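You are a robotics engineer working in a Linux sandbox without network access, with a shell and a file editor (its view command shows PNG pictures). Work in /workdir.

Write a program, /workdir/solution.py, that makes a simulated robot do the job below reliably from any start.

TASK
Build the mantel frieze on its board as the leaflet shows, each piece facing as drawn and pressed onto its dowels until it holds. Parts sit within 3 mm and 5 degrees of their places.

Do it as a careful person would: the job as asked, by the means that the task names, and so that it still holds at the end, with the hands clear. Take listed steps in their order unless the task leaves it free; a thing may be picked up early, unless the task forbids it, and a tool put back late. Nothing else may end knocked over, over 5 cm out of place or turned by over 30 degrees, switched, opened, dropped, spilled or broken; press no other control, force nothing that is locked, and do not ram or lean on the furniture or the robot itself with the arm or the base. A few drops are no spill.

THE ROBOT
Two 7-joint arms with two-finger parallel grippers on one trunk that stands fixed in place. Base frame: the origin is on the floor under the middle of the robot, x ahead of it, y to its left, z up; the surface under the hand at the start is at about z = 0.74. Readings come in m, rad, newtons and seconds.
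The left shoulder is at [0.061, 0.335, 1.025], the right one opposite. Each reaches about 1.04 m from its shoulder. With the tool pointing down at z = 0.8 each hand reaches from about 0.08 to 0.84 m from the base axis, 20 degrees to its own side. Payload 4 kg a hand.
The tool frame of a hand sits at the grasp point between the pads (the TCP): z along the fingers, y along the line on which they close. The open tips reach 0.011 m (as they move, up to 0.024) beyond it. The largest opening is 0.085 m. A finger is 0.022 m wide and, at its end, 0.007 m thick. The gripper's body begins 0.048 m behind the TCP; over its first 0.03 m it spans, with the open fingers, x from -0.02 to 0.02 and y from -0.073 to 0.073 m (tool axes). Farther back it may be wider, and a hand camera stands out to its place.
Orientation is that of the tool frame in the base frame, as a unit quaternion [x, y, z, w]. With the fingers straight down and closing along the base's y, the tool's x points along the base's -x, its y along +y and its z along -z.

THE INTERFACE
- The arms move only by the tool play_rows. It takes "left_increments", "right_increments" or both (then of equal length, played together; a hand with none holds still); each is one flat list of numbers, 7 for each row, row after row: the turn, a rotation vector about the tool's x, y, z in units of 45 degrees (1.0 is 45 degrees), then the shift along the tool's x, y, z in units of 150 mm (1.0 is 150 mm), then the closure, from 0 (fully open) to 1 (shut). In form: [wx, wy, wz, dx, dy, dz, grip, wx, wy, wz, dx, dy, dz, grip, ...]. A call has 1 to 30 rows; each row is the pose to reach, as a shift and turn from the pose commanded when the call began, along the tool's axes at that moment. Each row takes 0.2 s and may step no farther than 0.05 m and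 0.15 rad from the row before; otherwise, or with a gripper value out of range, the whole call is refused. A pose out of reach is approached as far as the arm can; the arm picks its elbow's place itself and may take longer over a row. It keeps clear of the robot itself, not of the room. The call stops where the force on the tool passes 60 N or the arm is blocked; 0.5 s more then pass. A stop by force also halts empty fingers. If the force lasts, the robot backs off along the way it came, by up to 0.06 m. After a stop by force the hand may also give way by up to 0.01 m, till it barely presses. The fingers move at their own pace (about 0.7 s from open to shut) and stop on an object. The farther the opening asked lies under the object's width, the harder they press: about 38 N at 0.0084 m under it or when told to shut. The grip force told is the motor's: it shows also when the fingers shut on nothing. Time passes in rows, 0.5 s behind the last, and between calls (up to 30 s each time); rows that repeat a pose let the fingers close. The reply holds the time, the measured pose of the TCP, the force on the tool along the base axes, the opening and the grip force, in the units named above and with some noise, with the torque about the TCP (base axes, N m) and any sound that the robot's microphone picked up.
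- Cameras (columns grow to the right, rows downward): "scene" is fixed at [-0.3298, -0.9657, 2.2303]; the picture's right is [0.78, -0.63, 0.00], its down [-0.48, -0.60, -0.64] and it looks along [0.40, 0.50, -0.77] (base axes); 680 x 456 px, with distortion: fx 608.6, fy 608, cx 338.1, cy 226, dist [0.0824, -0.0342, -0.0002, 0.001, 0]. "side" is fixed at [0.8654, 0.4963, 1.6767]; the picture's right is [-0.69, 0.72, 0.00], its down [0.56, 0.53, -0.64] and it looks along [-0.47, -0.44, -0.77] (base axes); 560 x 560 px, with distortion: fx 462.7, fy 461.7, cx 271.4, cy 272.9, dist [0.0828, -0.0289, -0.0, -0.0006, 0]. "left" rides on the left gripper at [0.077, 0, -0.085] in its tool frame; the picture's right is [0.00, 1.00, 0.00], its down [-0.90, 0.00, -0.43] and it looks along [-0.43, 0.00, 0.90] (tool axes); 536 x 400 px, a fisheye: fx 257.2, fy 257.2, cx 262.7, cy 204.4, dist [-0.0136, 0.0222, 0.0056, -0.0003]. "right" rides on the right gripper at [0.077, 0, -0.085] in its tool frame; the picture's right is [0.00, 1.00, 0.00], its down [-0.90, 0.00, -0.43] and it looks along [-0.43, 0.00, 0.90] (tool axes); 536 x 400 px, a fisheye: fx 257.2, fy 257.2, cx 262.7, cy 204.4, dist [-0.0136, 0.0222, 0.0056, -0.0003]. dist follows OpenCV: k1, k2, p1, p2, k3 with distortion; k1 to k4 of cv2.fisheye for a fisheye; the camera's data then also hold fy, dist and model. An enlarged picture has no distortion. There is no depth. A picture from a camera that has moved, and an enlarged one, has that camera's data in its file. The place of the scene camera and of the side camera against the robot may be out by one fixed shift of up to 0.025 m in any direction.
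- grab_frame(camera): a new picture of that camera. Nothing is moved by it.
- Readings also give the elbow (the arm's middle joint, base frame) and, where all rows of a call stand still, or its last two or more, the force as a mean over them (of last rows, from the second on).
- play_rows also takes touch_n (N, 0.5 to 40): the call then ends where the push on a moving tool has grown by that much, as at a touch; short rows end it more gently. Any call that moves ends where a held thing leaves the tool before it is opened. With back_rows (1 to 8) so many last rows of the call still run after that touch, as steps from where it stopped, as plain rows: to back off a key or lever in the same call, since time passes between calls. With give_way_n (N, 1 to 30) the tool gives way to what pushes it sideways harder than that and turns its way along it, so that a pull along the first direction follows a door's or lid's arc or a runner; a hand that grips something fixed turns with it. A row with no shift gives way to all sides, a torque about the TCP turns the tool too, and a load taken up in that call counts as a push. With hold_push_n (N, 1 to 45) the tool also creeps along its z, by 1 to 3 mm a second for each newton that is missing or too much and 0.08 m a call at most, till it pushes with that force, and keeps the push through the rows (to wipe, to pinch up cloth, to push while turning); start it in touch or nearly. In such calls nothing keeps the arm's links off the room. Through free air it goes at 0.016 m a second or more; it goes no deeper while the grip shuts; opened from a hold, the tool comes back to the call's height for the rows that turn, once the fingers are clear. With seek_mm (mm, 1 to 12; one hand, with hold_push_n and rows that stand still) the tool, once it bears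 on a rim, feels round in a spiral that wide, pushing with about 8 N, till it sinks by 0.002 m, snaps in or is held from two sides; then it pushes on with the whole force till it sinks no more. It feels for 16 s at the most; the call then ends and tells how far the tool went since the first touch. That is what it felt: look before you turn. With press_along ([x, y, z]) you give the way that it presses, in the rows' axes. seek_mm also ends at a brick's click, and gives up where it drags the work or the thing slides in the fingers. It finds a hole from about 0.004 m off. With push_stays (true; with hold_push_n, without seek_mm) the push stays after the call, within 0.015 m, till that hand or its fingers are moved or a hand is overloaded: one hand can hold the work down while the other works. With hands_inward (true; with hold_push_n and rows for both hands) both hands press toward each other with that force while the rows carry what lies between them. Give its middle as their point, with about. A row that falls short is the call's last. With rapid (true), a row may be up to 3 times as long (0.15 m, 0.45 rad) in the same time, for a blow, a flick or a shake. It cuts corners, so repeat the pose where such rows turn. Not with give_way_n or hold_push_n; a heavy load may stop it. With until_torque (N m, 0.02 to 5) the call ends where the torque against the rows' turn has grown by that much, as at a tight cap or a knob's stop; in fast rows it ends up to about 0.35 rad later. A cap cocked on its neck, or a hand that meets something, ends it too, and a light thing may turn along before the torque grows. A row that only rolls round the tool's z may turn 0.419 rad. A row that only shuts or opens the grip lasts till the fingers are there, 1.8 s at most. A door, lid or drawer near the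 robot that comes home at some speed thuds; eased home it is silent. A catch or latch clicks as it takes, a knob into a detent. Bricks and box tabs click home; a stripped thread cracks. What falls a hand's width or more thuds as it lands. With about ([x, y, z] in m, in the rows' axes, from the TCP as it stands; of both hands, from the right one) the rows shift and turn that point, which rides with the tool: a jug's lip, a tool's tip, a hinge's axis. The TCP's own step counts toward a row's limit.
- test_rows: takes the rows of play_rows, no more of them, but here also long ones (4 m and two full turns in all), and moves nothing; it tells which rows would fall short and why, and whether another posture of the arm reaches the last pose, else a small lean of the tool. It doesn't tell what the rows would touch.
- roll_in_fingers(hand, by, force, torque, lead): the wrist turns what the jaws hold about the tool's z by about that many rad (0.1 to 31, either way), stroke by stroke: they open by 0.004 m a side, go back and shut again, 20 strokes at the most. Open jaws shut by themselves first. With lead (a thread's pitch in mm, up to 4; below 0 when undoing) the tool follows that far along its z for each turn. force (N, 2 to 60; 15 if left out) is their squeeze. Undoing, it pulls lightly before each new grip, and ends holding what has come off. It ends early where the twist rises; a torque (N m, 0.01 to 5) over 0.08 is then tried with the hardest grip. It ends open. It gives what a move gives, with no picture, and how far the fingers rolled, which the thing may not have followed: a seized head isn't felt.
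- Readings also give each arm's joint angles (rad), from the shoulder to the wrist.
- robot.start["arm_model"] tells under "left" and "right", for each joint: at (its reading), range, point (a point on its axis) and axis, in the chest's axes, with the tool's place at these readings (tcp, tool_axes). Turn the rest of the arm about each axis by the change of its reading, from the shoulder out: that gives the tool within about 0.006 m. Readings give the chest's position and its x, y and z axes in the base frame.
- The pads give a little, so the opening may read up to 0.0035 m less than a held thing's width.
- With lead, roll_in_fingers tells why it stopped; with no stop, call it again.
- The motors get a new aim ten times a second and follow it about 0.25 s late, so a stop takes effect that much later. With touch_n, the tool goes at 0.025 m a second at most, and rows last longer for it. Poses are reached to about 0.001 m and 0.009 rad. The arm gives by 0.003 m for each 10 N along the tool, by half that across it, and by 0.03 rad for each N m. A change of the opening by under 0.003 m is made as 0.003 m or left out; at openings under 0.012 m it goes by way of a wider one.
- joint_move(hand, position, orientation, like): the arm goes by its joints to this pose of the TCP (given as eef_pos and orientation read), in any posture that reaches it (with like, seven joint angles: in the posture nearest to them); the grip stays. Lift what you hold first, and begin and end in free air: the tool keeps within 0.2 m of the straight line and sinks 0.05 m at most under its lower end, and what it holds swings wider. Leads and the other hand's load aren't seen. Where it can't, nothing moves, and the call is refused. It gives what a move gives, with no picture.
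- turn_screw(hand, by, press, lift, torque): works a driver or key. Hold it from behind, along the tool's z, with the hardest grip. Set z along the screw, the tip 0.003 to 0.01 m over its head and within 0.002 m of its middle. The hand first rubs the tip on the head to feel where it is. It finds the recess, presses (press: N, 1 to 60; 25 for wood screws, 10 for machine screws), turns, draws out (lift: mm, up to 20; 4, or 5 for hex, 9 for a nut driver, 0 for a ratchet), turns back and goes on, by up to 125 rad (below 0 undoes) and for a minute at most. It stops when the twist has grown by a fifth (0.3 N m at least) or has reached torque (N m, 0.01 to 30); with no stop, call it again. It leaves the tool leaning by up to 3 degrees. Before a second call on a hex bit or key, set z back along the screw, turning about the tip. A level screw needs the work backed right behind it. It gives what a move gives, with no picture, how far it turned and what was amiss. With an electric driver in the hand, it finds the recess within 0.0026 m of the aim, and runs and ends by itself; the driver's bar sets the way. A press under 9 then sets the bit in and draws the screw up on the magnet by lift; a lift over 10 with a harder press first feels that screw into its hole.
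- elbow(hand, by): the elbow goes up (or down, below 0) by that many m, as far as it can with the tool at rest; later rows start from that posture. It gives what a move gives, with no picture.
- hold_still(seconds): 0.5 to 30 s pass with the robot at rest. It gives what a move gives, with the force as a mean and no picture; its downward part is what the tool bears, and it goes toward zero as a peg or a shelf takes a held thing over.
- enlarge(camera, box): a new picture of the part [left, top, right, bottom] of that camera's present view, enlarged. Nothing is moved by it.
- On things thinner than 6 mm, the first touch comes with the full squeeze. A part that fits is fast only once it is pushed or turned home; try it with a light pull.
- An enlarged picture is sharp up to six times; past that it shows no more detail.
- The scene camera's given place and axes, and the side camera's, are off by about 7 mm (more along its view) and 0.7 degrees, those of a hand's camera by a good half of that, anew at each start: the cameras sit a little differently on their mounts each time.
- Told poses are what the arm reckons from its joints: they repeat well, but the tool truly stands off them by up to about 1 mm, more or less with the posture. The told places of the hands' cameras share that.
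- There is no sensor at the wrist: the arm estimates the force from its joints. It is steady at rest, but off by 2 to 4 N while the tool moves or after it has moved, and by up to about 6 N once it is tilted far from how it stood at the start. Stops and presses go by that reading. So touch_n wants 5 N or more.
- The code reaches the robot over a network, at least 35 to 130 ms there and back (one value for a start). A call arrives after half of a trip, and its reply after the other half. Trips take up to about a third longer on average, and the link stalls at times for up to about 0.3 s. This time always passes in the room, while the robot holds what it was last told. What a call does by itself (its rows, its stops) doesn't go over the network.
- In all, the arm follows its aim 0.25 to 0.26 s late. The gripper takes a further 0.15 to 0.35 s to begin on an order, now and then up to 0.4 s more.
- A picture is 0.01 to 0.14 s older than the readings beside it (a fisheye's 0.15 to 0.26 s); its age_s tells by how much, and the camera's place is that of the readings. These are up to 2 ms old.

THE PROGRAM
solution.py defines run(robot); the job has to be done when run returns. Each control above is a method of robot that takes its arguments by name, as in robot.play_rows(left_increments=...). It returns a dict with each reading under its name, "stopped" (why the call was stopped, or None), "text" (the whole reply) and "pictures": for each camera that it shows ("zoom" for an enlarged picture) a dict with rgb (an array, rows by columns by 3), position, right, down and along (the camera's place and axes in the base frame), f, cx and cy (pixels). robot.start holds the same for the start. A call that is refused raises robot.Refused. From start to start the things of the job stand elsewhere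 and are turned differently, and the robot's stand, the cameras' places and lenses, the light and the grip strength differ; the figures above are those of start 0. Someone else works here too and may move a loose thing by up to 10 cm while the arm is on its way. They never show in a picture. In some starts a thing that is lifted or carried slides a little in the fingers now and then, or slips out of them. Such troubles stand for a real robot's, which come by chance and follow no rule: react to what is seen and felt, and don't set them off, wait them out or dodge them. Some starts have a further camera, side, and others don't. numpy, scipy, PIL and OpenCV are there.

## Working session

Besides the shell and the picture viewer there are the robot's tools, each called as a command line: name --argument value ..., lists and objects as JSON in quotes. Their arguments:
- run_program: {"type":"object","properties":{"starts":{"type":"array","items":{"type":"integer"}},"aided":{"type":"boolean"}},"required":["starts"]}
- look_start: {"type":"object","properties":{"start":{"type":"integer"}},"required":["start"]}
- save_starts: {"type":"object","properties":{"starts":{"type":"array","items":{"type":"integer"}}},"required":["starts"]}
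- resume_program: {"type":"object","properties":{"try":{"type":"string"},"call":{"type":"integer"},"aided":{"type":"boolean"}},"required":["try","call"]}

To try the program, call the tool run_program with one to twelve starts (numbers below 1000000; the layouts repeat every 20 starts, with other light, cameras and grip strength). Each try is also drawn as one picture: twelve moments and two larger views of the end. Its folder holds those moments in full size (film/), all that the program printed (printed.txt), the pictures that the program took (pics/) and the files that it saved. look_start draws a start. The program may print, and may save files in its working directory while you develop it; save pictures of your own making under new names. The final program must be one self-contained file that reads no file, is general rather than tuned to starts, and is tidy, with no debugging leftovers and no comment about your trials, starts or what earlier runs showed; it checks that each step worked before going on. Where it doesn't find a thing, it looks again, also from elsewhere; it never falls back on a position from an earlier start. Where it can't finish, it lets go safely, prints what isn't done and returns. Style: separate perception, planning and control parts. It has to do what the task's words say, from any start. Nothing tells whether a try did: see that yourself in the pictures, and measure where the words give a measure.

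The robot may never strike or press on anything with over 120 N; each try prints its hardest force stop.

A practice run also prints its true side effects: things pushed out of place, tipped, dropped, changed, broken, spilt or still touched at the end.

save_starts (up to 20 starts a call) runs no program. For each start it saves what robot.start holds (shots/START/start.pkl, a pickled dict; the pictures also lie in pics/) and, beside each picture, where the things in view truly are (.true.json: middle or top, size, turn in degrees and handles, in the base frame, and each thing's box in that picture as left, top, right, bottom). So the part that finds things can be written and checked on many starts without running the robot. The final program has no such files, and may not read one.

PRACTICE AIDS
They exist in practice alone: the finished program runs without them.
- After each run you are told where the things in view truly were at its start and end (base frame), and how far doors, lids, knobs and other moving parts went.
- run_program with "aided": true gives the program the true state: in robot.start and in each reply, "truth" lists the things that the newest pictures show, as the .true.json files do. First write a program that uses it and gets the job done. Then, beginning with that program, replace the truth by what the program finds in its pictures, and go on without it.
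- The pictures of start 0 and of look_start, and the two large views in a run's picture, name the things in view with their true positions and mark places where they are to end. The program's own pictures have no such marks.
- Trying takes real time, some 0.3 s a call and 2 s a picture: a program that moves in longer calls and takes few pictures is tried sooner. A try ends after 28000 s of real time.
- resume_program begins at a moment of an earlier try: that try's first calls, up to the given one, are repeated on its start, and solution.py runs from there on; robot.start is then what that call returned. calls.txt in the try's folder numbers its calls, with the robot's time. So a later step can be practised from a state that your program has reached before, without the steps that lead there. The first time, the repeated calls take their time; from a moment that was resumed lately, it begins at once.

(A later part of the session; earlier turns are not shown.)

```bash
cd /workdir; cat src/34_calibrate* src/36_survey* src/38_pieces* src/39_track*
```

```text
def fit_board(view, guess, spread, reaches, blockers=()):
    def match(place, reach):
        found = [DowelMatches(view, place, 0.4 * reach, blockers)]
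        if reach < 10:
            found.append(EdgeMatches(view, BOARD_OUTLINE, place, reach, blockers))
        return found
    return Fit(match, guess, spread, reaches)


def solve_mount(views, fits, mount, board):
    """The camera's true pose on the hand, and the board's, from the board as fitted in each view."""
    arm_scatter = np.diag(np.repeat([0.25 * MM, 0.001], 3) ** 2)
    sightings = [(view.tool, inverse(view.camera) @ fit.pose,
                  np.linalg.cholesky(np.linalg.inv(fit.covariance + arm_scatter)).T)
                 for view, fit in zip(views, fits)]

    def misses(change):
        camera, place = mount @ from_twist(change[:6]), board @ from_twist(change[6:])
        return np.concatenate([weight @ to_twist(inverse(place) @ tool @ camera @ seen)
                               for tool, seen, weight in sightings]
                              + [change[:3] / (6 * MM), change[3:6] / 0.02, rotation_vector(place)[:2] / 0.002])

    change = least_squares(misses, np.zeros(12), x_scale=MM, loss="soft_l1", f_scale=2).x
    return mount @ from_twist(change[:6]), board @ from_twist(change[6:]), np.sqrt(np.mean(misses(change) ** 2))


# ======================================================================================
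# Perception, part 3: the table, the board and the leaflet's stand, from high up
# ======================================================================================

class Grid:
    """Square cells on a level plane; rows run along y and columns along x."""

    def __init__(self, low, high, cell, height):
        self.low, self.cell, self.height = np.asarray(low, float), cell, height
        x, y = np.meshgrid(*[np.arange(a, b, cell) for a, b in zip(low, high)])
        self.points = np.stack([x, y, np.full_like(x, height)], -1)
        self.shape = x.shape

    def position(self, cells):
        return self.low + self.cell * np.asarray(cells)

    def seen(self, view, blockers=()):
        return view.shows(self.points.reshape(-1, 3), 2, blockers).reshape(self.shape)

    def lay(self, view, image):
        return view.sample(view.project(self.points), image)


def fill(mask, cells):
    """Mark the convex hull of these (column, row) points."""
    cv2.fillConvexPoly(mask, cv2.convexHull(np.round(cells * 16).astype(np.int32)), 1, shift=4)
    return mask


def grown(mask, cells):
    size = 2 * abs(cells) + 1
    change = cv2.dilate if cells > 0 else cv2.erode
    return change(mask.astype(np.uint8), cv2.getStructuringElement(cv2.MORPH_ELLIPSE, (size, size))) > 0


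def largest_patch(mask):
    count, labels, stats, _ = cv2.connectedComponentsWithStats(mask.astype(np.uint8), connectivity=4)
    return labels == 1 + stats[1:, cv2.CC_STAT_AREA].argmax() if count > 1 else mask


def table_warmth(views):
    """Ratio of red to blue on the table, which is the bluest large thing in these pictures."""
    values = np.concatenate([view.warmth[::4, ::4].ravel() for view in views])
    return np.median(values[np.abs(values - np.percentile(values, 8)) < 0.1])


class Overview:
    """High pictures of the table, laid into one map.  Their warmth is zero on the table."""

    CELL = 4 * MM
    EXTENT = (0.1, -0.9), (1.15, 0.9)

    def __init__(self, views, height):
        self.views, self.height = views, height
        self.grid = Grid(*self.EXTENT, self.CELL, height)
        bare = sum(self.grid.seen(view) & (self.grid.lay(view, view.warmth) < 0.11) for view in views)
        self.bare = grown(grown(bare > 0, -1), 1)

    @staticmethod
    def _pale(view, grid):
        green = view.smooth[..., 1]
        return ((grid.lay(view, green) > 1.3 * np.median(green[view.warmth < 0.11]))
                & (grid.lay(view, view.warmth) > 0.25))

    def table_outline(self):
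        table = self.bare & largest_patch(grown(self.bare, 6))
        corners = cv2.approxPolyDP(cv2.convexHull(cv2.findNonZero(table.astype(np.uint8))), 2, True)
        return self.grid.position(corners[:, 0])

    def _oblong(self, field, inner, outer, yaws):
        """Level pose at which a box covers the field's +1 and the rest of an outer box its -1."""
        half, best = 66, (0.5, None)
        field = np.pad(field.astype(np.float32), half)
        for yaw in yaws * DEG:
            inside, around = (fill(np.zeros((2 * half + 1,) * 2, np.uint8),
                                   apply(turn(EZ, yaw), box_corners(*box))[:, :2] / self.CELL + half)
                              for box in (inner, outer))
            rim = around > inside
            pattern = (inside / inside.sum() - rim / rim.sum()).astype(np.float32) / 2
            _, score, _, at = cv2.minMaxLoc(cv2.matchTemplate(field, pattern, cv2.TM_CCORR))
            if score > best[0]:
                best = score, shift(*self.grid.position(at), self.height) @ turn(EZ, yaw)
        return best[1]

    def board(self):
        """The pale oblong of the board's size, give or take half a turn; None if there is none."""
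        top = Grid(*self.EXTENT, self.CELL, self.height + BOARD_THICKNESS * MM)
        seen = np.array([top.seen(view) for view in self.views])
        pale = np.array([self._pale(view, top) for view in self.views])
        field = ((2 * pale - 1) * seen).sum(0) / np.maximum(seen.sum(0), 1)
        guess = self._oblong(field, BOARD_BOX, FRAME_BOX, np.arange(-90, 90, 2))
        if guess is None:
            return None
        return fit_shape(self.views, BOARD_OUTLINE, shift(z=BOARD_THICKNESS * MM) @ guess,
                         [0.01, 0.01, 0.005, 0.003, 0.003, 0.04], (8, 5, 3)).pose

    def stand(self, board):
        """A box that leans back from the leaflet's bottom edge, as [(frame, [box])]."""
        behind = self.grid.points[..., 0] > board[0, 3] + BOARD_HALF[0] * MM
        field = np.where(self.bare | ~behind, -1, sum(self.grid.seen(view) for view in self.views) > 0)
        half = LEAFLET_WIDTH / 2
        edge = self._oblong(field, ((0, -half, 0), (0.06, half, 0)),
                            ((-0.012, -half - 0.012, 0), (0.06, half + 0.012, 0)), np.arange(-30, 31))
        box = np.array([(-0.008, -half - 0.012, 0), (0.30, half + 0.012, 0.33)])
        return [] if edge is None else [(edge @ turn(EY, 28 * DEG), [box])]


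# ======================================================================================
# Perception, part 4: loose pieces
# ======================================================================================

class WoodMap:
    """Where pictures show wood on the table: +1 in all of them, -1 not in one of them, 0 unseen."""

    CELL = 1.5 * MM

    def __init__(self, views, scene, low, high):
        self.views, self.scene = views, scene
        self.grid = Grid(low, high, self.CELL, scene.table_height + 3 * MM)
        on_table = scene.inside_table(self.grid.points) > 0.008
        blockers = scene.fixed_blockers()
        self.seen = np.array([self.grid.seen(view, blockers) & on_table for view in views])
        wood = np.array([self.grid.lay(view, view.warmth) > 0.36 for view in views])
        self.field = np.where((self.seen & ~wood).any(0), -1, self.seen.any(0)).astype(np.float32)
        self.field[(self.field > 0) & ~grown(grown(self.field > 0, -1), 1)] = 0

    def views_of(self, point):
        column, row = np.clip(np.round((point[:2] - self.grid.low) / self.CELL).astype(int), 0,
                              np.subtract(self.grid.shape[::-1], 1))
        views = [view for view, seen in zip(self.views, self.seen) if seen[row, column]] or self.views
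        return sorted(views, key=lambda view: np.linalg.norm(view.eye[:2] - point[:2]))

    def outline(self, kind, place, views, origin=None, shape=None):
        """The cells that the piece covers in all of these views."""
        origin = self.grid.low if origin is None else origin
        solids = [kind.hull] if kind is not TOOTHED else kind.shape.solids
        common = np.ones(shape or self.grid.shape, bool)
        for view in views:
            mask = np.zeros(common.shape, np.uint8)
            for solid in solids:
                rays = apply(place, solid.corners) - view.eye
                points = view.eye + rays * (self.grid.height - view.eye[2]) / rays[:, 2:]
                fill(mask, (points[:, :2] - origin) / self.CELL)
            common &= mask > 0
        return common

    def compare(self, piece):
        """How much of the piece's outline is in view, how much of that is wood, and of its rim."""
        inside = self.outline(piece.kind, piece.pose, self.views_of(piece.middle))
        rim = grown(inside, 4) & ~grown(inside, 1)
        whole = piece.kind.cover(piece.pose) / self.CELL ** 2
        seen = (self.field[inside] != 0).sum()
        return (seen / max(inside.sum(), whole), (self.field[inside] > 0).sum() / max(seen, 1),
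                (self.field[rim] > 0).sum() / max(rim.sum(), 1))

    def explain(self, piece):
        mask = grown(self.outline(piece.kind, piece.pose, self.views_of(piece.middle)), 2)
        self.field[mask & (self.field > 0)] = 0

    def guesses(self, blob):
        """Kinds and poses whose outlines suit this patch of wood, with their merits."""
        cells = np.argwhere(blob)[:, ::-1]
        middle = cells.mean(0).round().astype(int)
        spread, axes = np.linalg.eigh(np.cov(cells.T))
        length, direction = np.sqrt(12 * spread[1]) * self.CELL, np.arctan2(*axes[::-1, 1])
        centre = np.r_[self.grid.position(middle), self.scene.table_height]
        views = self.views_of(centre)[:3]
        green = self.grid.lay(views[0], views[0].smooth[..., 1])
        around = grown(blob, 10) & (self.field < 0)
        is_dark = around.any() and np.percentile(green[blob], 70) < 0.95 * np.median(green[around])
        found = []
        for kind in LONG_KINDS if length > 0.16 else SMALL_KINDS:
            half = int((np.linalg.norm(kind.high - kind.low) / 2 + 0.025) / self.CELL)
            slack = np.minimum((cells.max(0) - cells.min(0)) // 2 + 2, 60 if kind.is_long else 30)
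            patch = cv2.getRectSubPix(np.pad(self.field, 1), tuple(map(int, 2 * (half + slack) + 1)), tuple(middle + 1.0))
            yaws = (direction - np.pi / 2 + np.add.outer([0, np.pi], np.arange(-3, 4) * 0.6 * DEG).ravel()
                    if kind.is_long else [0.0] if kind is ROSETTE else np.arange(0, 360, 12) * DEG)
            for rest in kind.rests:
                scored = []
                for yaw in yaws:
                    place = shift(*centre) @ turn(EZ, yaw) @ rest
                    inside = self.outline(kind, place, views, centre[:2] - half * self.CELL, (2 * half + 1,) * 2)
                    pattern = (1.6 * inside - 0.6 * grown(inside, 3)).astype(np.float32)
                    _, merit, _, at = cv2.minMaxLoc(cv2.matchTemplate(patch, pattern, cv2.TM_CCORR))
                    scored.append((merit, yaw, shift(*(at - slack) * self.CELL) @ place))
                while scored:
                    merit, yaw, place = max(scored, key=lambda entry: entry[0])
                    found.append((merit * (1 if kind.is_dark == is_dark else 0.7), kind, place))
                    scored = [entry for entry in scored if abs(wrap(entry[1] - yaw)) > 50 * DEG]
        return sorted(found, key=lambda entry: -entry[0]), views

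    def identify(self, blob, blockers):
        """The piece that explains a patch of wood best, or None."""
        guesses, views = self.guesses(blob)
        best = None
        for merit, kind, place in guesses[:16]:
            if merit < 0.6 * guesses[0][0]:
                break
            fit = fit_on_table(views, kind, place, blockers)
            piece = Piece(kind, kind.settled(fit.pose, self.scene.table_height))
            _, wood, rim = self.compare(piece)
            piece.score = fit.evidence * (wood * (1 - rim) * merit / guesses[0][0]) ** 2
            if best is None or piece.score > best.score:
                best = piece
        return best

    def pieces(self):
        """Every piece that the map shows, apart from those already explained."""
        found = []
        while True:
            blob = largest_patch(self.field > 0)
            if blob.sum() * self.CELL ** 2 < 350 * MM ** 2:
                return found
            piece = self.identify(blob, [b for other in found for b in other.blockers()])
            left = (self.field > 0).sum()
            if piece and piece.score > 0.02 and self.compare(piece)[0] > 0.6:
                found.append(piece)
                self.explain(piece)
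            if left - (self.field > 0).sum() < 30:
                self.field[blob] = 0


def read_profile(piece, end_view, views, height):
    """Tell from its end face which strip this is, how it lies and which way it faces."""
    along = np.arctan2(piece.pose[1, 1], piece.pose[0, 1])
    best = -1
    for kind, yaw in itertools.product(LONG_KINDS, (along - np.pi / 2, along + np.pi / 2)):
        for rest in kind.rests:
            fit = fit_on_table([end_view], kind, shift(*piece.middle[:2], height) @ turn(EZ, yaw) @ rest)
            on_end = np.abs(fit.matches[0].points[:, 1]) > kind.high[1] - 0.1 * MM
            merit = fit.agreement[on_end].sum() / (on_end.sum() + 10) + 0.3 * fit.support
            if merit > best:
                best, found = merit, (kind, kind.settled(fit.pose, height))
    piece.kind = found[0]
    piece.pose = piece.kind.settled(fit_on_table(views, *found).pose, height)


def fit_on_table(views, kind, guess, blockers=(), error=4 * MM):
    """Fit a piece that rests on the table."""
    middle = apply(guess, kind.middle)
    scale = min(np.linalg.norm(view.eye - middle) / view.f for view in views)
    reach = int(np.clip(1.3 * error / scale, 4, 26))
    spread = [error, error, 0.7 * MM, 0.004, 0.004, error / kind.high[1]]
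    reaches = [r for r in (reach, 2 * reach // 3, reach // 3) if r > 3] + [3, 3]
    return fit_shape(views, kind.shape, guess, spread, reaches, shift(*middle), blockers, 500)


# ======================================================================================
# Perception, part 5: keeping the scene up to date
# ======================================================================================

FOUND = 0.4         # share of a shape's edges that a picture has to bear out


def refresh(scene, views, low, high, doubted=()):
    """Drop the loose pieces that are gone from this part of the table, add and return new ones."""
    wood = WoodMap(views, scene, low, high)
    for piece in scene.loose:
        seen, share, _ = wood.compare(piece)
        if piece in doubted or (seen > 0.25 and share < 0.75):
            scene.pieces.remove(piece)
    for piece in scene.loose:
        wood.explain(piece)
    found = wood.pieces()
    scene.pieces += found
    return found


def track(scene, view, piece):
    """Refine the pose of a loose piece from close by; False if it is no longer there."""
    fit = fit_on_table([view], piece.kind, piece.pose, scene.blockers(scene.near(piece, 0.08)), 3 * MM)
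    wood = WoodMap([view], scene, piece.middle[:2] - 0.1, piece.middle[:2] + 0.1)
    if fit.support < FOUND or wood.compare(Piece(piece.kind, fit.pose))[1] < 0.85:
        return False
    piece.pose = fit.pose
    return True


def board_in_view(scene, view, guess, focus, without=None):
    """The board's pose as this view has it, from its dowels, its edges and the pieces on it."""
    about = [piece for piece in scene.pieces if view.shows(piece.outline_points(), -40, ()).any()]
    fixed = [piece for piece in about if piece.slot is not None and piece is not without]

    def match(place, reach):
        for piece in fixed:
            piece.pose = place @ piece.slot
        blockers = scene.blockers(about, 1.0 * MM)
        found = [DowelMatches(view, place, 0.35 * reach, blockers),
                 EdgeMatches(view, BOARD_OUTLINE, place, reach, blockers)]
        for piece in fixed:
            others = scene.blockers([other for other in about if other is not piece])
            found.append(EdgeMatches(view, piece.kind.shape, piece.pose, reach, others, 250))
            found[-1].points = apply(piece.slot, found[-1].points)
        return found

    fit = Fit(match, guess, [1.2 * MM, 1.2 * MM, 0.4 * MM, 0.0015, 0.0015, 0.003], (7, 4, 3), shift(*focus))
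    scene.set_board(scene.board)
    return fit.pose


def locate_held(scene, views, piece, tool, search):
    """Fit a piece between the fingers; with search, also where it may have slid to."""
    blockers = scene.blockers(scene.near(piece, 0.08))
    slides = [np.eye(4)]
    if search:
        slides += [shift(x * MM, 0, z * MM) for x, z in ((0, 4), (0, 8), (0, 12), (0, -4), (4, 0), (-4, 0),
                                                         (4, 4), (-4, 4), (8, 0), (-8, 0))]
        slides += [shift(z=0.012) @ turn(EY, angle * DEG * (0.15 if piece.kind.is_long else 1)) @ shift(z=-0.012)
                   for angle in (8, -8, 16, -16)]
    spread = [3 * MM, 0.8 * MM, 3 * MM, 0.015, 0.02 if piece.kind.is_long else 0.06, 0.015]
    fits = [fit_shape(views, piece.kind.shape, tool @ slide @ inverse(tool) @ piece.pose, spread,
                      (10, 6, 4, 3), tool, blockers, 500) for slide in slides]
    return max(fits, key=lambda fit: fit.support + 0.03 * (fit is fits[0]))
```

```bash
cd /workdir; cat src/40_reach* src/45_plan*
```

```text
# ======================================================================================
# Planning, part 1: what an arm can reach, and paths
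# ======================================================================================

HAND_DOWN = turn(EY, np.pi)


def hand_pose(position, yaw=0.0, pitch=0.0):
    """Tool pointing down, turned by yaw; a positive pitch swings the camera's side down."""
    return shift(*position) @ turn(EZ, yaw) @ turn(EY, -pitch) @ HAND_DOWN


def straight(start, goal, step, count=None, turn_step=0.12):
    twist = to_twist(inverse(start) @ goal)
    count = count or int(np.ceil(max(np.linalg.norm(twist[:3]) / step,
                                     np.linalg.norm(twist[3:]) / turn_step, 0.5)))
    return [start @ from_twist(twist * (k + 1) / count) for k in range(count)]


def swing_and_spin(tool):
    """A tool's attitude as a spin about the vertical, followed by a swing away from it."""
    axis = np.cross(-EZ, tool[:3, 2])
    swing = unit(axis) * np.arctan2(np.linalg.norm(axis), -tool[2, 2])
    return swing, heading(from_twist(np.r_[0, 0, 0, -swing]) @ tool @ HAND_DOWN)


class Reach:
    """The arm as shoulder, elbow and wrist, with the elbow up and a little outward."""

    SPAN = (0.27, 0.733)
    BEND = 1.95
    ROLL = 3.2      # a little past the joint's stop: the elbow makes up for that

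    def __init__(self, model, start):
        axes, origin = np.array(start["chest axes"]), np.array(start["chest position"])
        points = np.array(model["point"]) @ axes + origin
        tcp = np.array(model["tcp"]) @ axes + origin
        self.shoulder, self.side = points[1], np.sign(points[1, 1])
        self.upper, self.fore = np.linalg.norm(points[[3, 5]] - points[[1, 3]], axis=1)
        self.hand = np.linalg.norm(tcp - points[5])
        tool = pose((np.array(model["tool_axes"]) @ axes).T, tcp)
        self.roll_sign = np.sign(np.array(model["axis"][6]) @ axes @ tool[:3, 2])
        self.roll_zero = 0.0
        self.roll_zero = model["at"][6] - self._roll(tool, unit(points[5] - points[3]))

    def wrist(self, tools):
        return tools[..., :3, 3] - self.hand * tools[..., :3, 2]

    def _roll(self, tools, forearm):
        across, along = (tools[..., :3, 1] * forearm).sum(-1), (tools[..., :3, 0] * forearm).sum(-1)
        return wrap(self.roll_zero - self.roll_sign * np.arctan2(across, along))

    def posture(self, tools):
        """Span from shoulder to wrist; the wrist's bend, its part that folds the way the elbow
        does, and its roll."""
        line = self.wrist(tools) - self.shoulder
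        span = np.linalg.norm(line, axis=-1, keepdims=True)
        line = line / span
        foot = np.clip((self.upper ** 2 - self.fore ** 2 + span ** 2) / (2 * span), 0, self.upper)
        outward = self.side * unit(np.cross(EZ, line))
        raised = unit(self.side * np.cross(line, outward) + 0.25 * outward)
        forearm = unit((span - foot) * line - np.sqrt(self.upper ** 2 - foot ** 2) * raised)
        bend = np.arccos(np.clip((forearm * tools[..., :3, 2]).sum(-1), -1, 1))
        fold = (np.cross(forearm, tools[..., :3, 2]) * np.cross(raised, line)).sum(-1)
        return span[..., 0], bend, fold, self._roll(tools, forearm)

    def strain(self, tools):
        """Zero for easy poses, growing toward the arm's limits, infinite beyond them."""
        span, bend, fold, roll = self.posture(tools)
        near_limits = (np.maximum(span - 0.69, 0) / 0.04 + np.maximum(0.33 - span, 0) / 0.06
                       + np.maximum(np.abs(roll) - 2.85, 0) / 0.4 + np.maximum(0.45 - fold, 0) / 0.3)
        possible = (span > self.SPAN[0]) & (span < self.SPAN[1]) & (bend < self.BEND) & (fold > 0.15)
        return np.where(possible, near_limits, np.inf)

    def pulled_in(self, tool):
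        """The pose, shifted level toward or away from the shoulder as far as the span demands."""
        line = self.wrist(tool) - self.shoulder
        limits = np.sqrt(np.maximum(np.square(self.SPAN) - line[2] ** 2, 0))
        flat = np.linalg.norm(line[:2])
        return shift(*line[:2] * (np.clip(flat, *limits) / flat - 1)) @ tool

    def sweeps(self, start, goal, roll):
        """Ways from pose to pose, spinning one way round or the other; the best comes first."""
        (swing0, spin0), (swing1, spin1) = swing_and_spin(start), swing_and_spin(goal)
        ways = []
        for spin in wrap(spin1 - spin0) + 2 * np.pi * np.array([0, -1, 1]):
            length = max((abs(spin) + np.linalg.norm(swing1 - swing0)) / 0.12,
                         np.linalg.norm(goal[:3, 3] - start[:3, 3]) / 0.035)
            tools = np.array([shift(*start[:3, 3] * (1 - share) + goal[:3, 3] * share)
                              @ from_twist(np.r_[0, 0, 0, swing0 * (1 - share) + swing1 * share])
                              @ turn(EZ, spin0 + spin * share) @ HAND_DOWN
                              for share in np.linspace(0, 1, int(length) + 2)])
            rolls = np.unwrap(np.r_[roll, self.posture(tools)[3]])
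            ways.append((max(abs(rolls[-1]), self.ROLL), abs(spin), list(tools)))
        return [way[2] for way in sorted(ways, key=lambda way: way[:2])[:2]]


# ======================================================================================
# Planning, part 2: grips, and the moves that bring a piece to its place
# ======================================================================================

FINGER_SLACK = 8 * MM       # the fingers open this much wider than the piece
LIFT = shift(z=46 * MM)     # every grip must also be in reach this far up
STEEPEST = 62 * DEG


def tilt_of(tools):
    return np.arccos(np.clip(-tools[..., 2, 2], -1, 1))


class Grips:
    """The ways to hold one kind of piece: tool poses in the piece's frame, widths and costs."""

    def __init__(self, kind):
        self.groups, poses, costs = [], [], []
        for axis, extra in kind.pinches.items():
            width = kind.high[axis] - kind.low[axis]
            tools, cost = self._across(kind, axis, width)
            if not len(tools):
                continue
            palm = Boxes([(np.eye(4), [*hand_boxes(width)[6:],
                                       ((-0.019, -width / 2, -0.06), (0.019, width / 2, finger_reach(width) - 0.046))])])
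            free = palm.gaps(tools, Boxes([(np.eye(4), kind.boxes)]), 5 * MM) > 3 * MM
            self.groups.append((width, len(poses) + np.arange(free.sum())))
            poses.extend(tools[free])
            costs.extend(cost[free] + extra)
        self.poses, self.costs = np.array(poses), np.array(costs)
        self.widths = np.concatenate([np.full(len(members), width) for width, members in self.groups])

    @staticmethod
    def _across(kind, axis, width):
        closing, first, second = np.roll(np.eye(3), -axis, 0)
        low, high = np.clip(kind.boxes[0], -0.06, 0.06)
        low[axis] = high[axis] = kind.middle[axis]
        face = np.array(list(itertools.product(*[np.arange(a + 0.5 * MM, b, MM) if b > a else [a]
                                                 for a, b in zip(low, high)])))
        floors = [-rest[2, :3] for rest in kind.rests] + [-rest[2, :3] * (-1, -1, 1) for rest in kind.rests[1:]
                                                         if len(kind.symmetries) == 2]
        offsets = [0] if kind is ROSETTE else [0, 3.5, -3.5, 7, -7, 12, -12, 18, -18]
        tools, costs = [], []
        for angle, offset in itertools.product(np.arange(0, 360, 10) * DEG, offsets):
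            along = np.cos(angle) * first + np.sin(angle) * second
            across = np.cross(closing, along)
            line = (low + high) / 2 + offset * MM * across
            depths = {round(((kind.hull.corners @ down).max() - line @ down - gap - 0.011 * abs(across @ down))
                            / (along @ down), 4)
                      for down in floors if along @ down > np.cos(STEEPEST)
                      for gap in np.array([1.7, 10, 18, 27]) * MM}
            for depth in depths:
                tip = line + depth * along
                behind = (tip - face) @ along
                held = (np.abs((face - tip) @ across) < 0.011) & (behind > 0) & (behind < 0.036)
                if held.sum() < 70:
                    continue
                lever = face[held].mean(0) - kind.middle
                cost = (2.0 * max(1 - held.sum() / 240, 0) ** 1.5
                        + (lever[1] / 0.012 if kind.is_long else np.linalg.norm(lever) / 0.018) ** 2)
                for side in (1, -1) if cost < 2.5 else ():
                    tools.append(pose(np.c_[side * across, side * closing, along], tip - finger_reach(width) * along))
                    costs.append(cost)
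        return np.array(tools), np.array(costs)


class Move:
    """One arm takes a piece from one pose to another: a slot, or a spot on the table."""

    def __init__(self, arm, start, hold, width, goal, slot):
        self.arm, self.start, self.hold, self.width, self.goal, self.slot = arm, start, hold, width, goal, slot


class Planner:
    """Chooses grips, moves and poses of the hands, from the scene as it is believed to be."""

    REGRIP_COST = 2.5

    def __init__(self, scene, arms):
        self.scene, self.arms = scene, arms
        self.grips = {kind: Grips(kind) for kind in LEAFLET_ORDER}
        self.failures = []      # (arm, tool pose) that did not work

    def _strain(self, arm, tools, lifts=(np.eye(4), LIFT)):
        strain = np.mean([arm.reach.strain(lift @ tools) for lift in lifts], 0)
        for failed, tool in self.failures:
            if failed is arm:
                strain = strain + 2.0 * ((np.linalg.norm(tools[..., :3, 3] - tool[:3, 3], axis=-1) < 0.03)
                                         & ((tools[..., :3, :3] * tool[:3, :3]).sum((-1, -2)) > 2.85))
        return strain

    def _rate(self, grips, places, obstacles=None, easy_tilt=38 * DEG):
        """Cost of each arm and grip at each of these poses, which differ only by level moves."""
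        costs = np.full((len(places), len(self.arms), len(grips.poses)), np.inf, np.float32)
        for width, members in grips.groups:
            hand = Boxes([(np.eye(4), hand_boxes(width, FINGER_SLACK))])
            tools = places[0] @ grips.poses[members]
            members = members[(tilt_of(tools) < STEEPEST) & (hand.lowest(tools) > self.scene.table_height + 1.0 * MM)]
            tools = np.array(places)[:, None] @ grips.poses[members]
            cost = np.stack([self._strain(arm, tools) for arm in self.arms], 1) + (tilt_of(tools[0]) / easy_tilt) ** 2
            if obstacles is not None:
                open_ = np.isfinite(cost).any(1)
                gaps = np.zeros(open_.shape)
                gaps[open_] = hand.gaps(tools[open_], obstacles, 5 * MM)
                cost += np.where(gaps < 1.0 * MM, np.inf, 0.5 * (1 - gaps / (5 * MM)) ** 2)[:, None]
            costs[:, :, members] = cost
        return costs.reshape(len(places), -1)

    def _spots(self, piece, obstacles):
        """Free spots on the table: some that both arms reach best, some roomy ones near the piece."""
        points = Grid(self.scene.table_outline.min(0), self.scene.table_outline.max(0), 0.015,
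                      self.scene.table_height + 0.008).points.reshape(-1, 3)
        local = np.einsum("pni,nij->pnj", points[:, None] - obstacles.middles, obstacles.axes)
        room = np.linalg.norm(np.maximum(np.abs(local) - obstacles.halves, 0), axis=2).min(1)
        room = np.minimum(room, self.scene.inside_table(points) - 0.015)
        stretch = np.array([np.linalg.norm(points[:, :2] - arm.reach.shoulder[:2], axis=1) for arm in self.arms])
        detour = np.linalg.norm(points - piece.middle, axis=1)
        spots = []
        for order, least, spacing in ((stretch.max(0), 0.04, 0.03), (stretch.max(0), 0.07, 0.05),
                                      (detour + np.abs(stretch.min(0) - 0.5), 0.07, 0.07)):
            order = np.where(room > least, order, np.inf)
            for _ in range(12):
                best = order.argmin()
                if np.isfinite(order[best]):
                    spots.append((points[best], 1.5 * detour[best] + max(0.08 - room[best], 0) / 0.06))
                    order[np.linalg.norm(points - points[best], axis=1) < spacing] = np.inf
        return spots

    def _stages(self, piece, obstacles, rests):
        """Poses to set a piece down in, with their own costs and those of all grips there."""
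        kind, spots = piece.kind, self._spots(piece, obstacles)
        body, stages, extras, costs = Boxes([(np.eye(4), kind.boxes)]), [], [], []
        for rest in rests:
            places = np.array([shift(*spot[:2], self.scene.table_height) @ turn(EZ, yaw) @ rest
                               for spot, _ in spots for yaw in np.arange(12) * 30 * DEG]).reshape(-1, 4, 4)
            corners = np.swapaxes(places[:, :3, :3] @ kind.hull.corners.T, 1, 2) + places[:, None, :3, 3]
            free = (body.gaps(places, obstacles, 0.02) > 0.012) & (self.scene.inside_table(corners).min(1) > 0.015)
            if free.any():
                stages.extend(places[free])
                extras.extend(np.repeat([extra for _, extra in spots], 12)[free] + self.REGRIP_COST)
                costs.extend(self._rate(self.grips[kind], places[free]))
        return stages, np.array(extras), np.array(costs)

    def next_move(self, piece):
        """The first move of the cheapest way to bring the piece to a free slot, or None."""
        kind, obstacles = piece.kind, self.scene.obstacles(without=piece)
        grips = self.grips[kind]
        gripping = np.tile(grips.costs, len(self.arms))
        starts = [piece.pose @ symmetry for symmetry in kind.symmetries]
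        ends = [(self.scene.board @ slot @ symmetry, slot)
                for slot in self.scene.free_slots(kind) for symmetry in kind.symmetries]
        at_start = np.concatenate([self._rate(grips, [start], obstacles) for start in starts]) + gripping
        at_end = self._rate(grips, [end for end, _ in ends], obstacles, 25 * DEG)
        first, last = at_start.min(0), at_end.min(0)

        def move(choice, goal, slot):
            arm, grip = divmod(choice, len(grips.poses))
            return Move(self.arms[arm], starts[at_start[:, choice].argmin()], grips.poses[grip],
                        grips.widths[grip], goal, slot)

        direct = (first + last).argmin()
        cost = first[direct] + last[direct]
        if cost > self.REGRIP_COST + first.min() + (last + gripping).min():
            rest = kind.nearest_rest(piece.pose)
            for rests, count in (([kind.rests[0]], 1), (kind.rests if rest[2, 2] < -0.5 else [kind.rests[0], rest], 3)):
                staged = self._by_stages(piece, obstacles, rests, count, first, last, cost)
                if staged:
                    return move(*staged, None)
                if np.isfinite(cost):
                    break
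        return move(direct, *ends[at_end[:, direct].argmin()]) if np.isfinite(cost) else None

    def _by_stages(self, piece, obstacles, rests, count, first, last, ceiling):
        """First grip and first stage of the best way by up to so many stages, if it beats the ceiling.

        Grips at a stage are only checked against the obstacles once a best way leads through it."""
        grips = self.grips[piece.kind]
        gripping = np.tile(grips.costs, len(self.arms)).astype(np.float32)
        stages, extras, costs = self._stages(piece, obstacles, rests)
        checked = set()
        while stages and len(checked) < 150:
            onward, levels = last, []
            for _ in range(count):
                from_stage = (costs + (gripping + onward)).min(1) + extras
                levels.append((onward, from_stage))
                onward = np.minimum(last, (costs + from_stage[:, None].astype(np.float32)).min(0))
            choice = grip = (first + onward).argmin()
            if not first[choice] + onward[choice] < ceiling - 1e-3:
                return None
            chain = []
            for onward, from_stage in levels[::-1]:
                stage = (costs[:, grip] + from_stage).argmin()
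                if last[grip] <= costs[stage, grip] + from_stage[stage]:
                    break
                chain.append(stage)
                grip = (costs[stage] + gripping + onward).argmin()
            if checked.issuperset(chain):
                return choice, stages[chain[0]]
            for stage in set(chain) - checked:
                costs[stage] = self._rate(grips, [stages[stage]], obstacles)[0]
                checked.add(stage)
        return None

    def press_pose(self, piece, along, favoured):
        """Arm and pose whose shut fingertips bear on the crown of a piece that is home, or None."""
        kind, hand = piece.kind, Boxes([(np.eye(4), hand_boxes(0.0))])
        tools, costs = [], []
        for yaw, pitch, aside in itertools.product(np.arange(24) * 15 * DEG, np.arange(-40, 41, 8) * DEG,
                                                   np.array([0, 2, 4, 6]) * MM):
            tool = hand_pose((0, 0, 0), yaw, pitch)
            bearing = tool[:3, :3] @ (0.011 * np.sign(pitch), 0, finger_reach(0.0))
            if not pitch or aside <= 2 * MM:
                tools.append(piece.pose @ shift(*kind.crown + (kind.away * aside, along, 0) - bearing) @ tool)
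                costs.append((pitch / (20 * DEG)) ** 2 + 0.3 * bool(pitch) + aside / 0.01)
        tools = np.array(tools)
        gaps = hand.gaps(tools, self.scene.obstacles(without=piece), 4 * MM)
        clear = hand.gaps(shift(z=2 * MM) @ tools, Boxes([(piece.pose, kind.boxes)]), 2 * MM) > 1.0 * MM
        costs = np.where(clear & (gaps > 1.2 * MM), costs + (1 - gaps / (4 * MM)) ** 2, np.inf)
        costs = np.array([costs + self._strain(arm, tools) + 1.5 * (arm is not favoured)
                          + 0.4 * turn_between(arm.aim, tools) for arm in self.arms])
        arm, best = np.unravel_index(costs.argmin(), costs.shape)
        return (self.arms[arm], tools[best]) if np.isfinite(costs[arm, best]) else None

    def viewpoint(self, arm, target, distance, sight=-EZ, attitude=None):
        """Cost and pose of a hand that sees the target from about that distance and direction."""
        tools = VIEWING_ATTITUDES.copy()
        sights = tools[:, :3, :3] @ CLEAR_SIGHT
        tools[:, :3, 3] = target - distance * sights - tools[:, :3, :3] @ arm.mount[:3, 3]
        costs = (self._strain(arm, tools, (np.eye(4),)) + 2 * np.linalg.norm(target - arm.reach.shoulder)
                 + (np.arccos(np.clip(sights @ unit(np.asarray(sight)), -1, 1)) / (14 * DEG)) ** 2
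                 + (0.4 * turn_between(arm.aim, tools) if attitude is None else 2 * turn_between(attitude, tools)))
        order = np.argsort(costs)[:min(300, np.isfinite(costs).sum())]
        hand = Boxes([(np.eye(4), hand_boxes(arm.opening))])
        obstacles = self._obstacles_for(arm) if self.arms[1 - self.arms.index(arm)].load else self.scene.obstacles()
        free = order[hand.gaps(tools[order], obstacles, 0.03) > 0.025]
        return (costs[free[0]], tools[free[0]]) if len(free) else (np.inf, None)

    def clear_above(self, arm):
        """The lowest pose straight over the hand's at which the fingers can open and shut freely."""
        hand = Boxes([(np.eye(4), [box for opening in np.linspace(0, max(arm.width, arm.opening), 5)
                                   for box in hand_boxes(opening)[:4]])])
        tools = np.array([shift(z=height) @ arm.aim for height in np.arange(0, 0.1, 0.005)])
        free = hand.gaps(tools, self.scene.obstacles(), 0.01) > 0.006
        return tools[free.argmax() if free.any() else -1]

    def _obstacles_for(self, arm):
        other = self.arms[1 - self.arms.index(arm)]
        room = hand_boxes(other.opening) + np.array([-0.015, 0.015])[:, None]
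        return self.scene.obstacles(arm.load, [(other.aim, room)])

    def route(self, arm, goal):
        """Rows that lead straight up, across just over everything on the way, and straight down."""
        carried = [(inverse(arm.hold), arm.load.kind.boxes)] if arm.load else []
        widths = (arm.width,) if arm.load else (arm.width, arm.opening)
        body = Boxes([(np.eye(4), hand_boxes(width)) for width in widths] + carried)
        obstacles = self._obstacles_for(arm)
        best, best_gap = None, -np.inf
        for way in arm.reach.sweeps(arm.aim, goal, arm.joints[6])[:1]:
            lowest = body.lowest(np.array(way))
            for floor in self.scene.table_height + np.array([0.04, 0.052, 0.066, 0.085, 0.12, 0.18, 0.28]):
                across = [arm.reach.pulled_in(shift(z=max(floor - low, 0)) @ tool) for tool, low in zip(way, lowest)]
                dense = across[:1] + [tool for a, b in zip(across, across[1:]) for tool in straight(a, b, 0.012)]
                gap = body.gaps(np.array(dense), obstacles, 0.011).min()
                if gap > best_gap + 1e-4:
                    best, best_gap = across, gap
                if gap > 0.0105:
                    break
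        rows = straight(arm.aim, best[0], 0.015) + best[:1]
        for a, b in zip(best, best[1:]):
            rows += straight(a, b, 0.045, turn_step=0.14)
        return rows + best[-1:] + straight(best[-1], goal, 0.015)


def turn_between(start, tools):
    return np.arccos(np.clip(((tools[..., :3, :3] * start[:3, :3]).sum((-1, -2)) - 1) / 2, -1, 1))


CLEAR_SIGHT = np.array([-np.sin(7 * DEG), 0, np.cos(7 * DEG)])      # from the camera, past the fingers
VIEWING_ATTITUDES = np.array([hand_pose((0, 0, 0), yaw * DEG, pitch * DEG) @ turn(EX, roll * DEG)
                              for yaw in range(0, 360, 15) for pitch in range(-57, 44, 10)
                              for roll in range(-40, 41, 10)])
```

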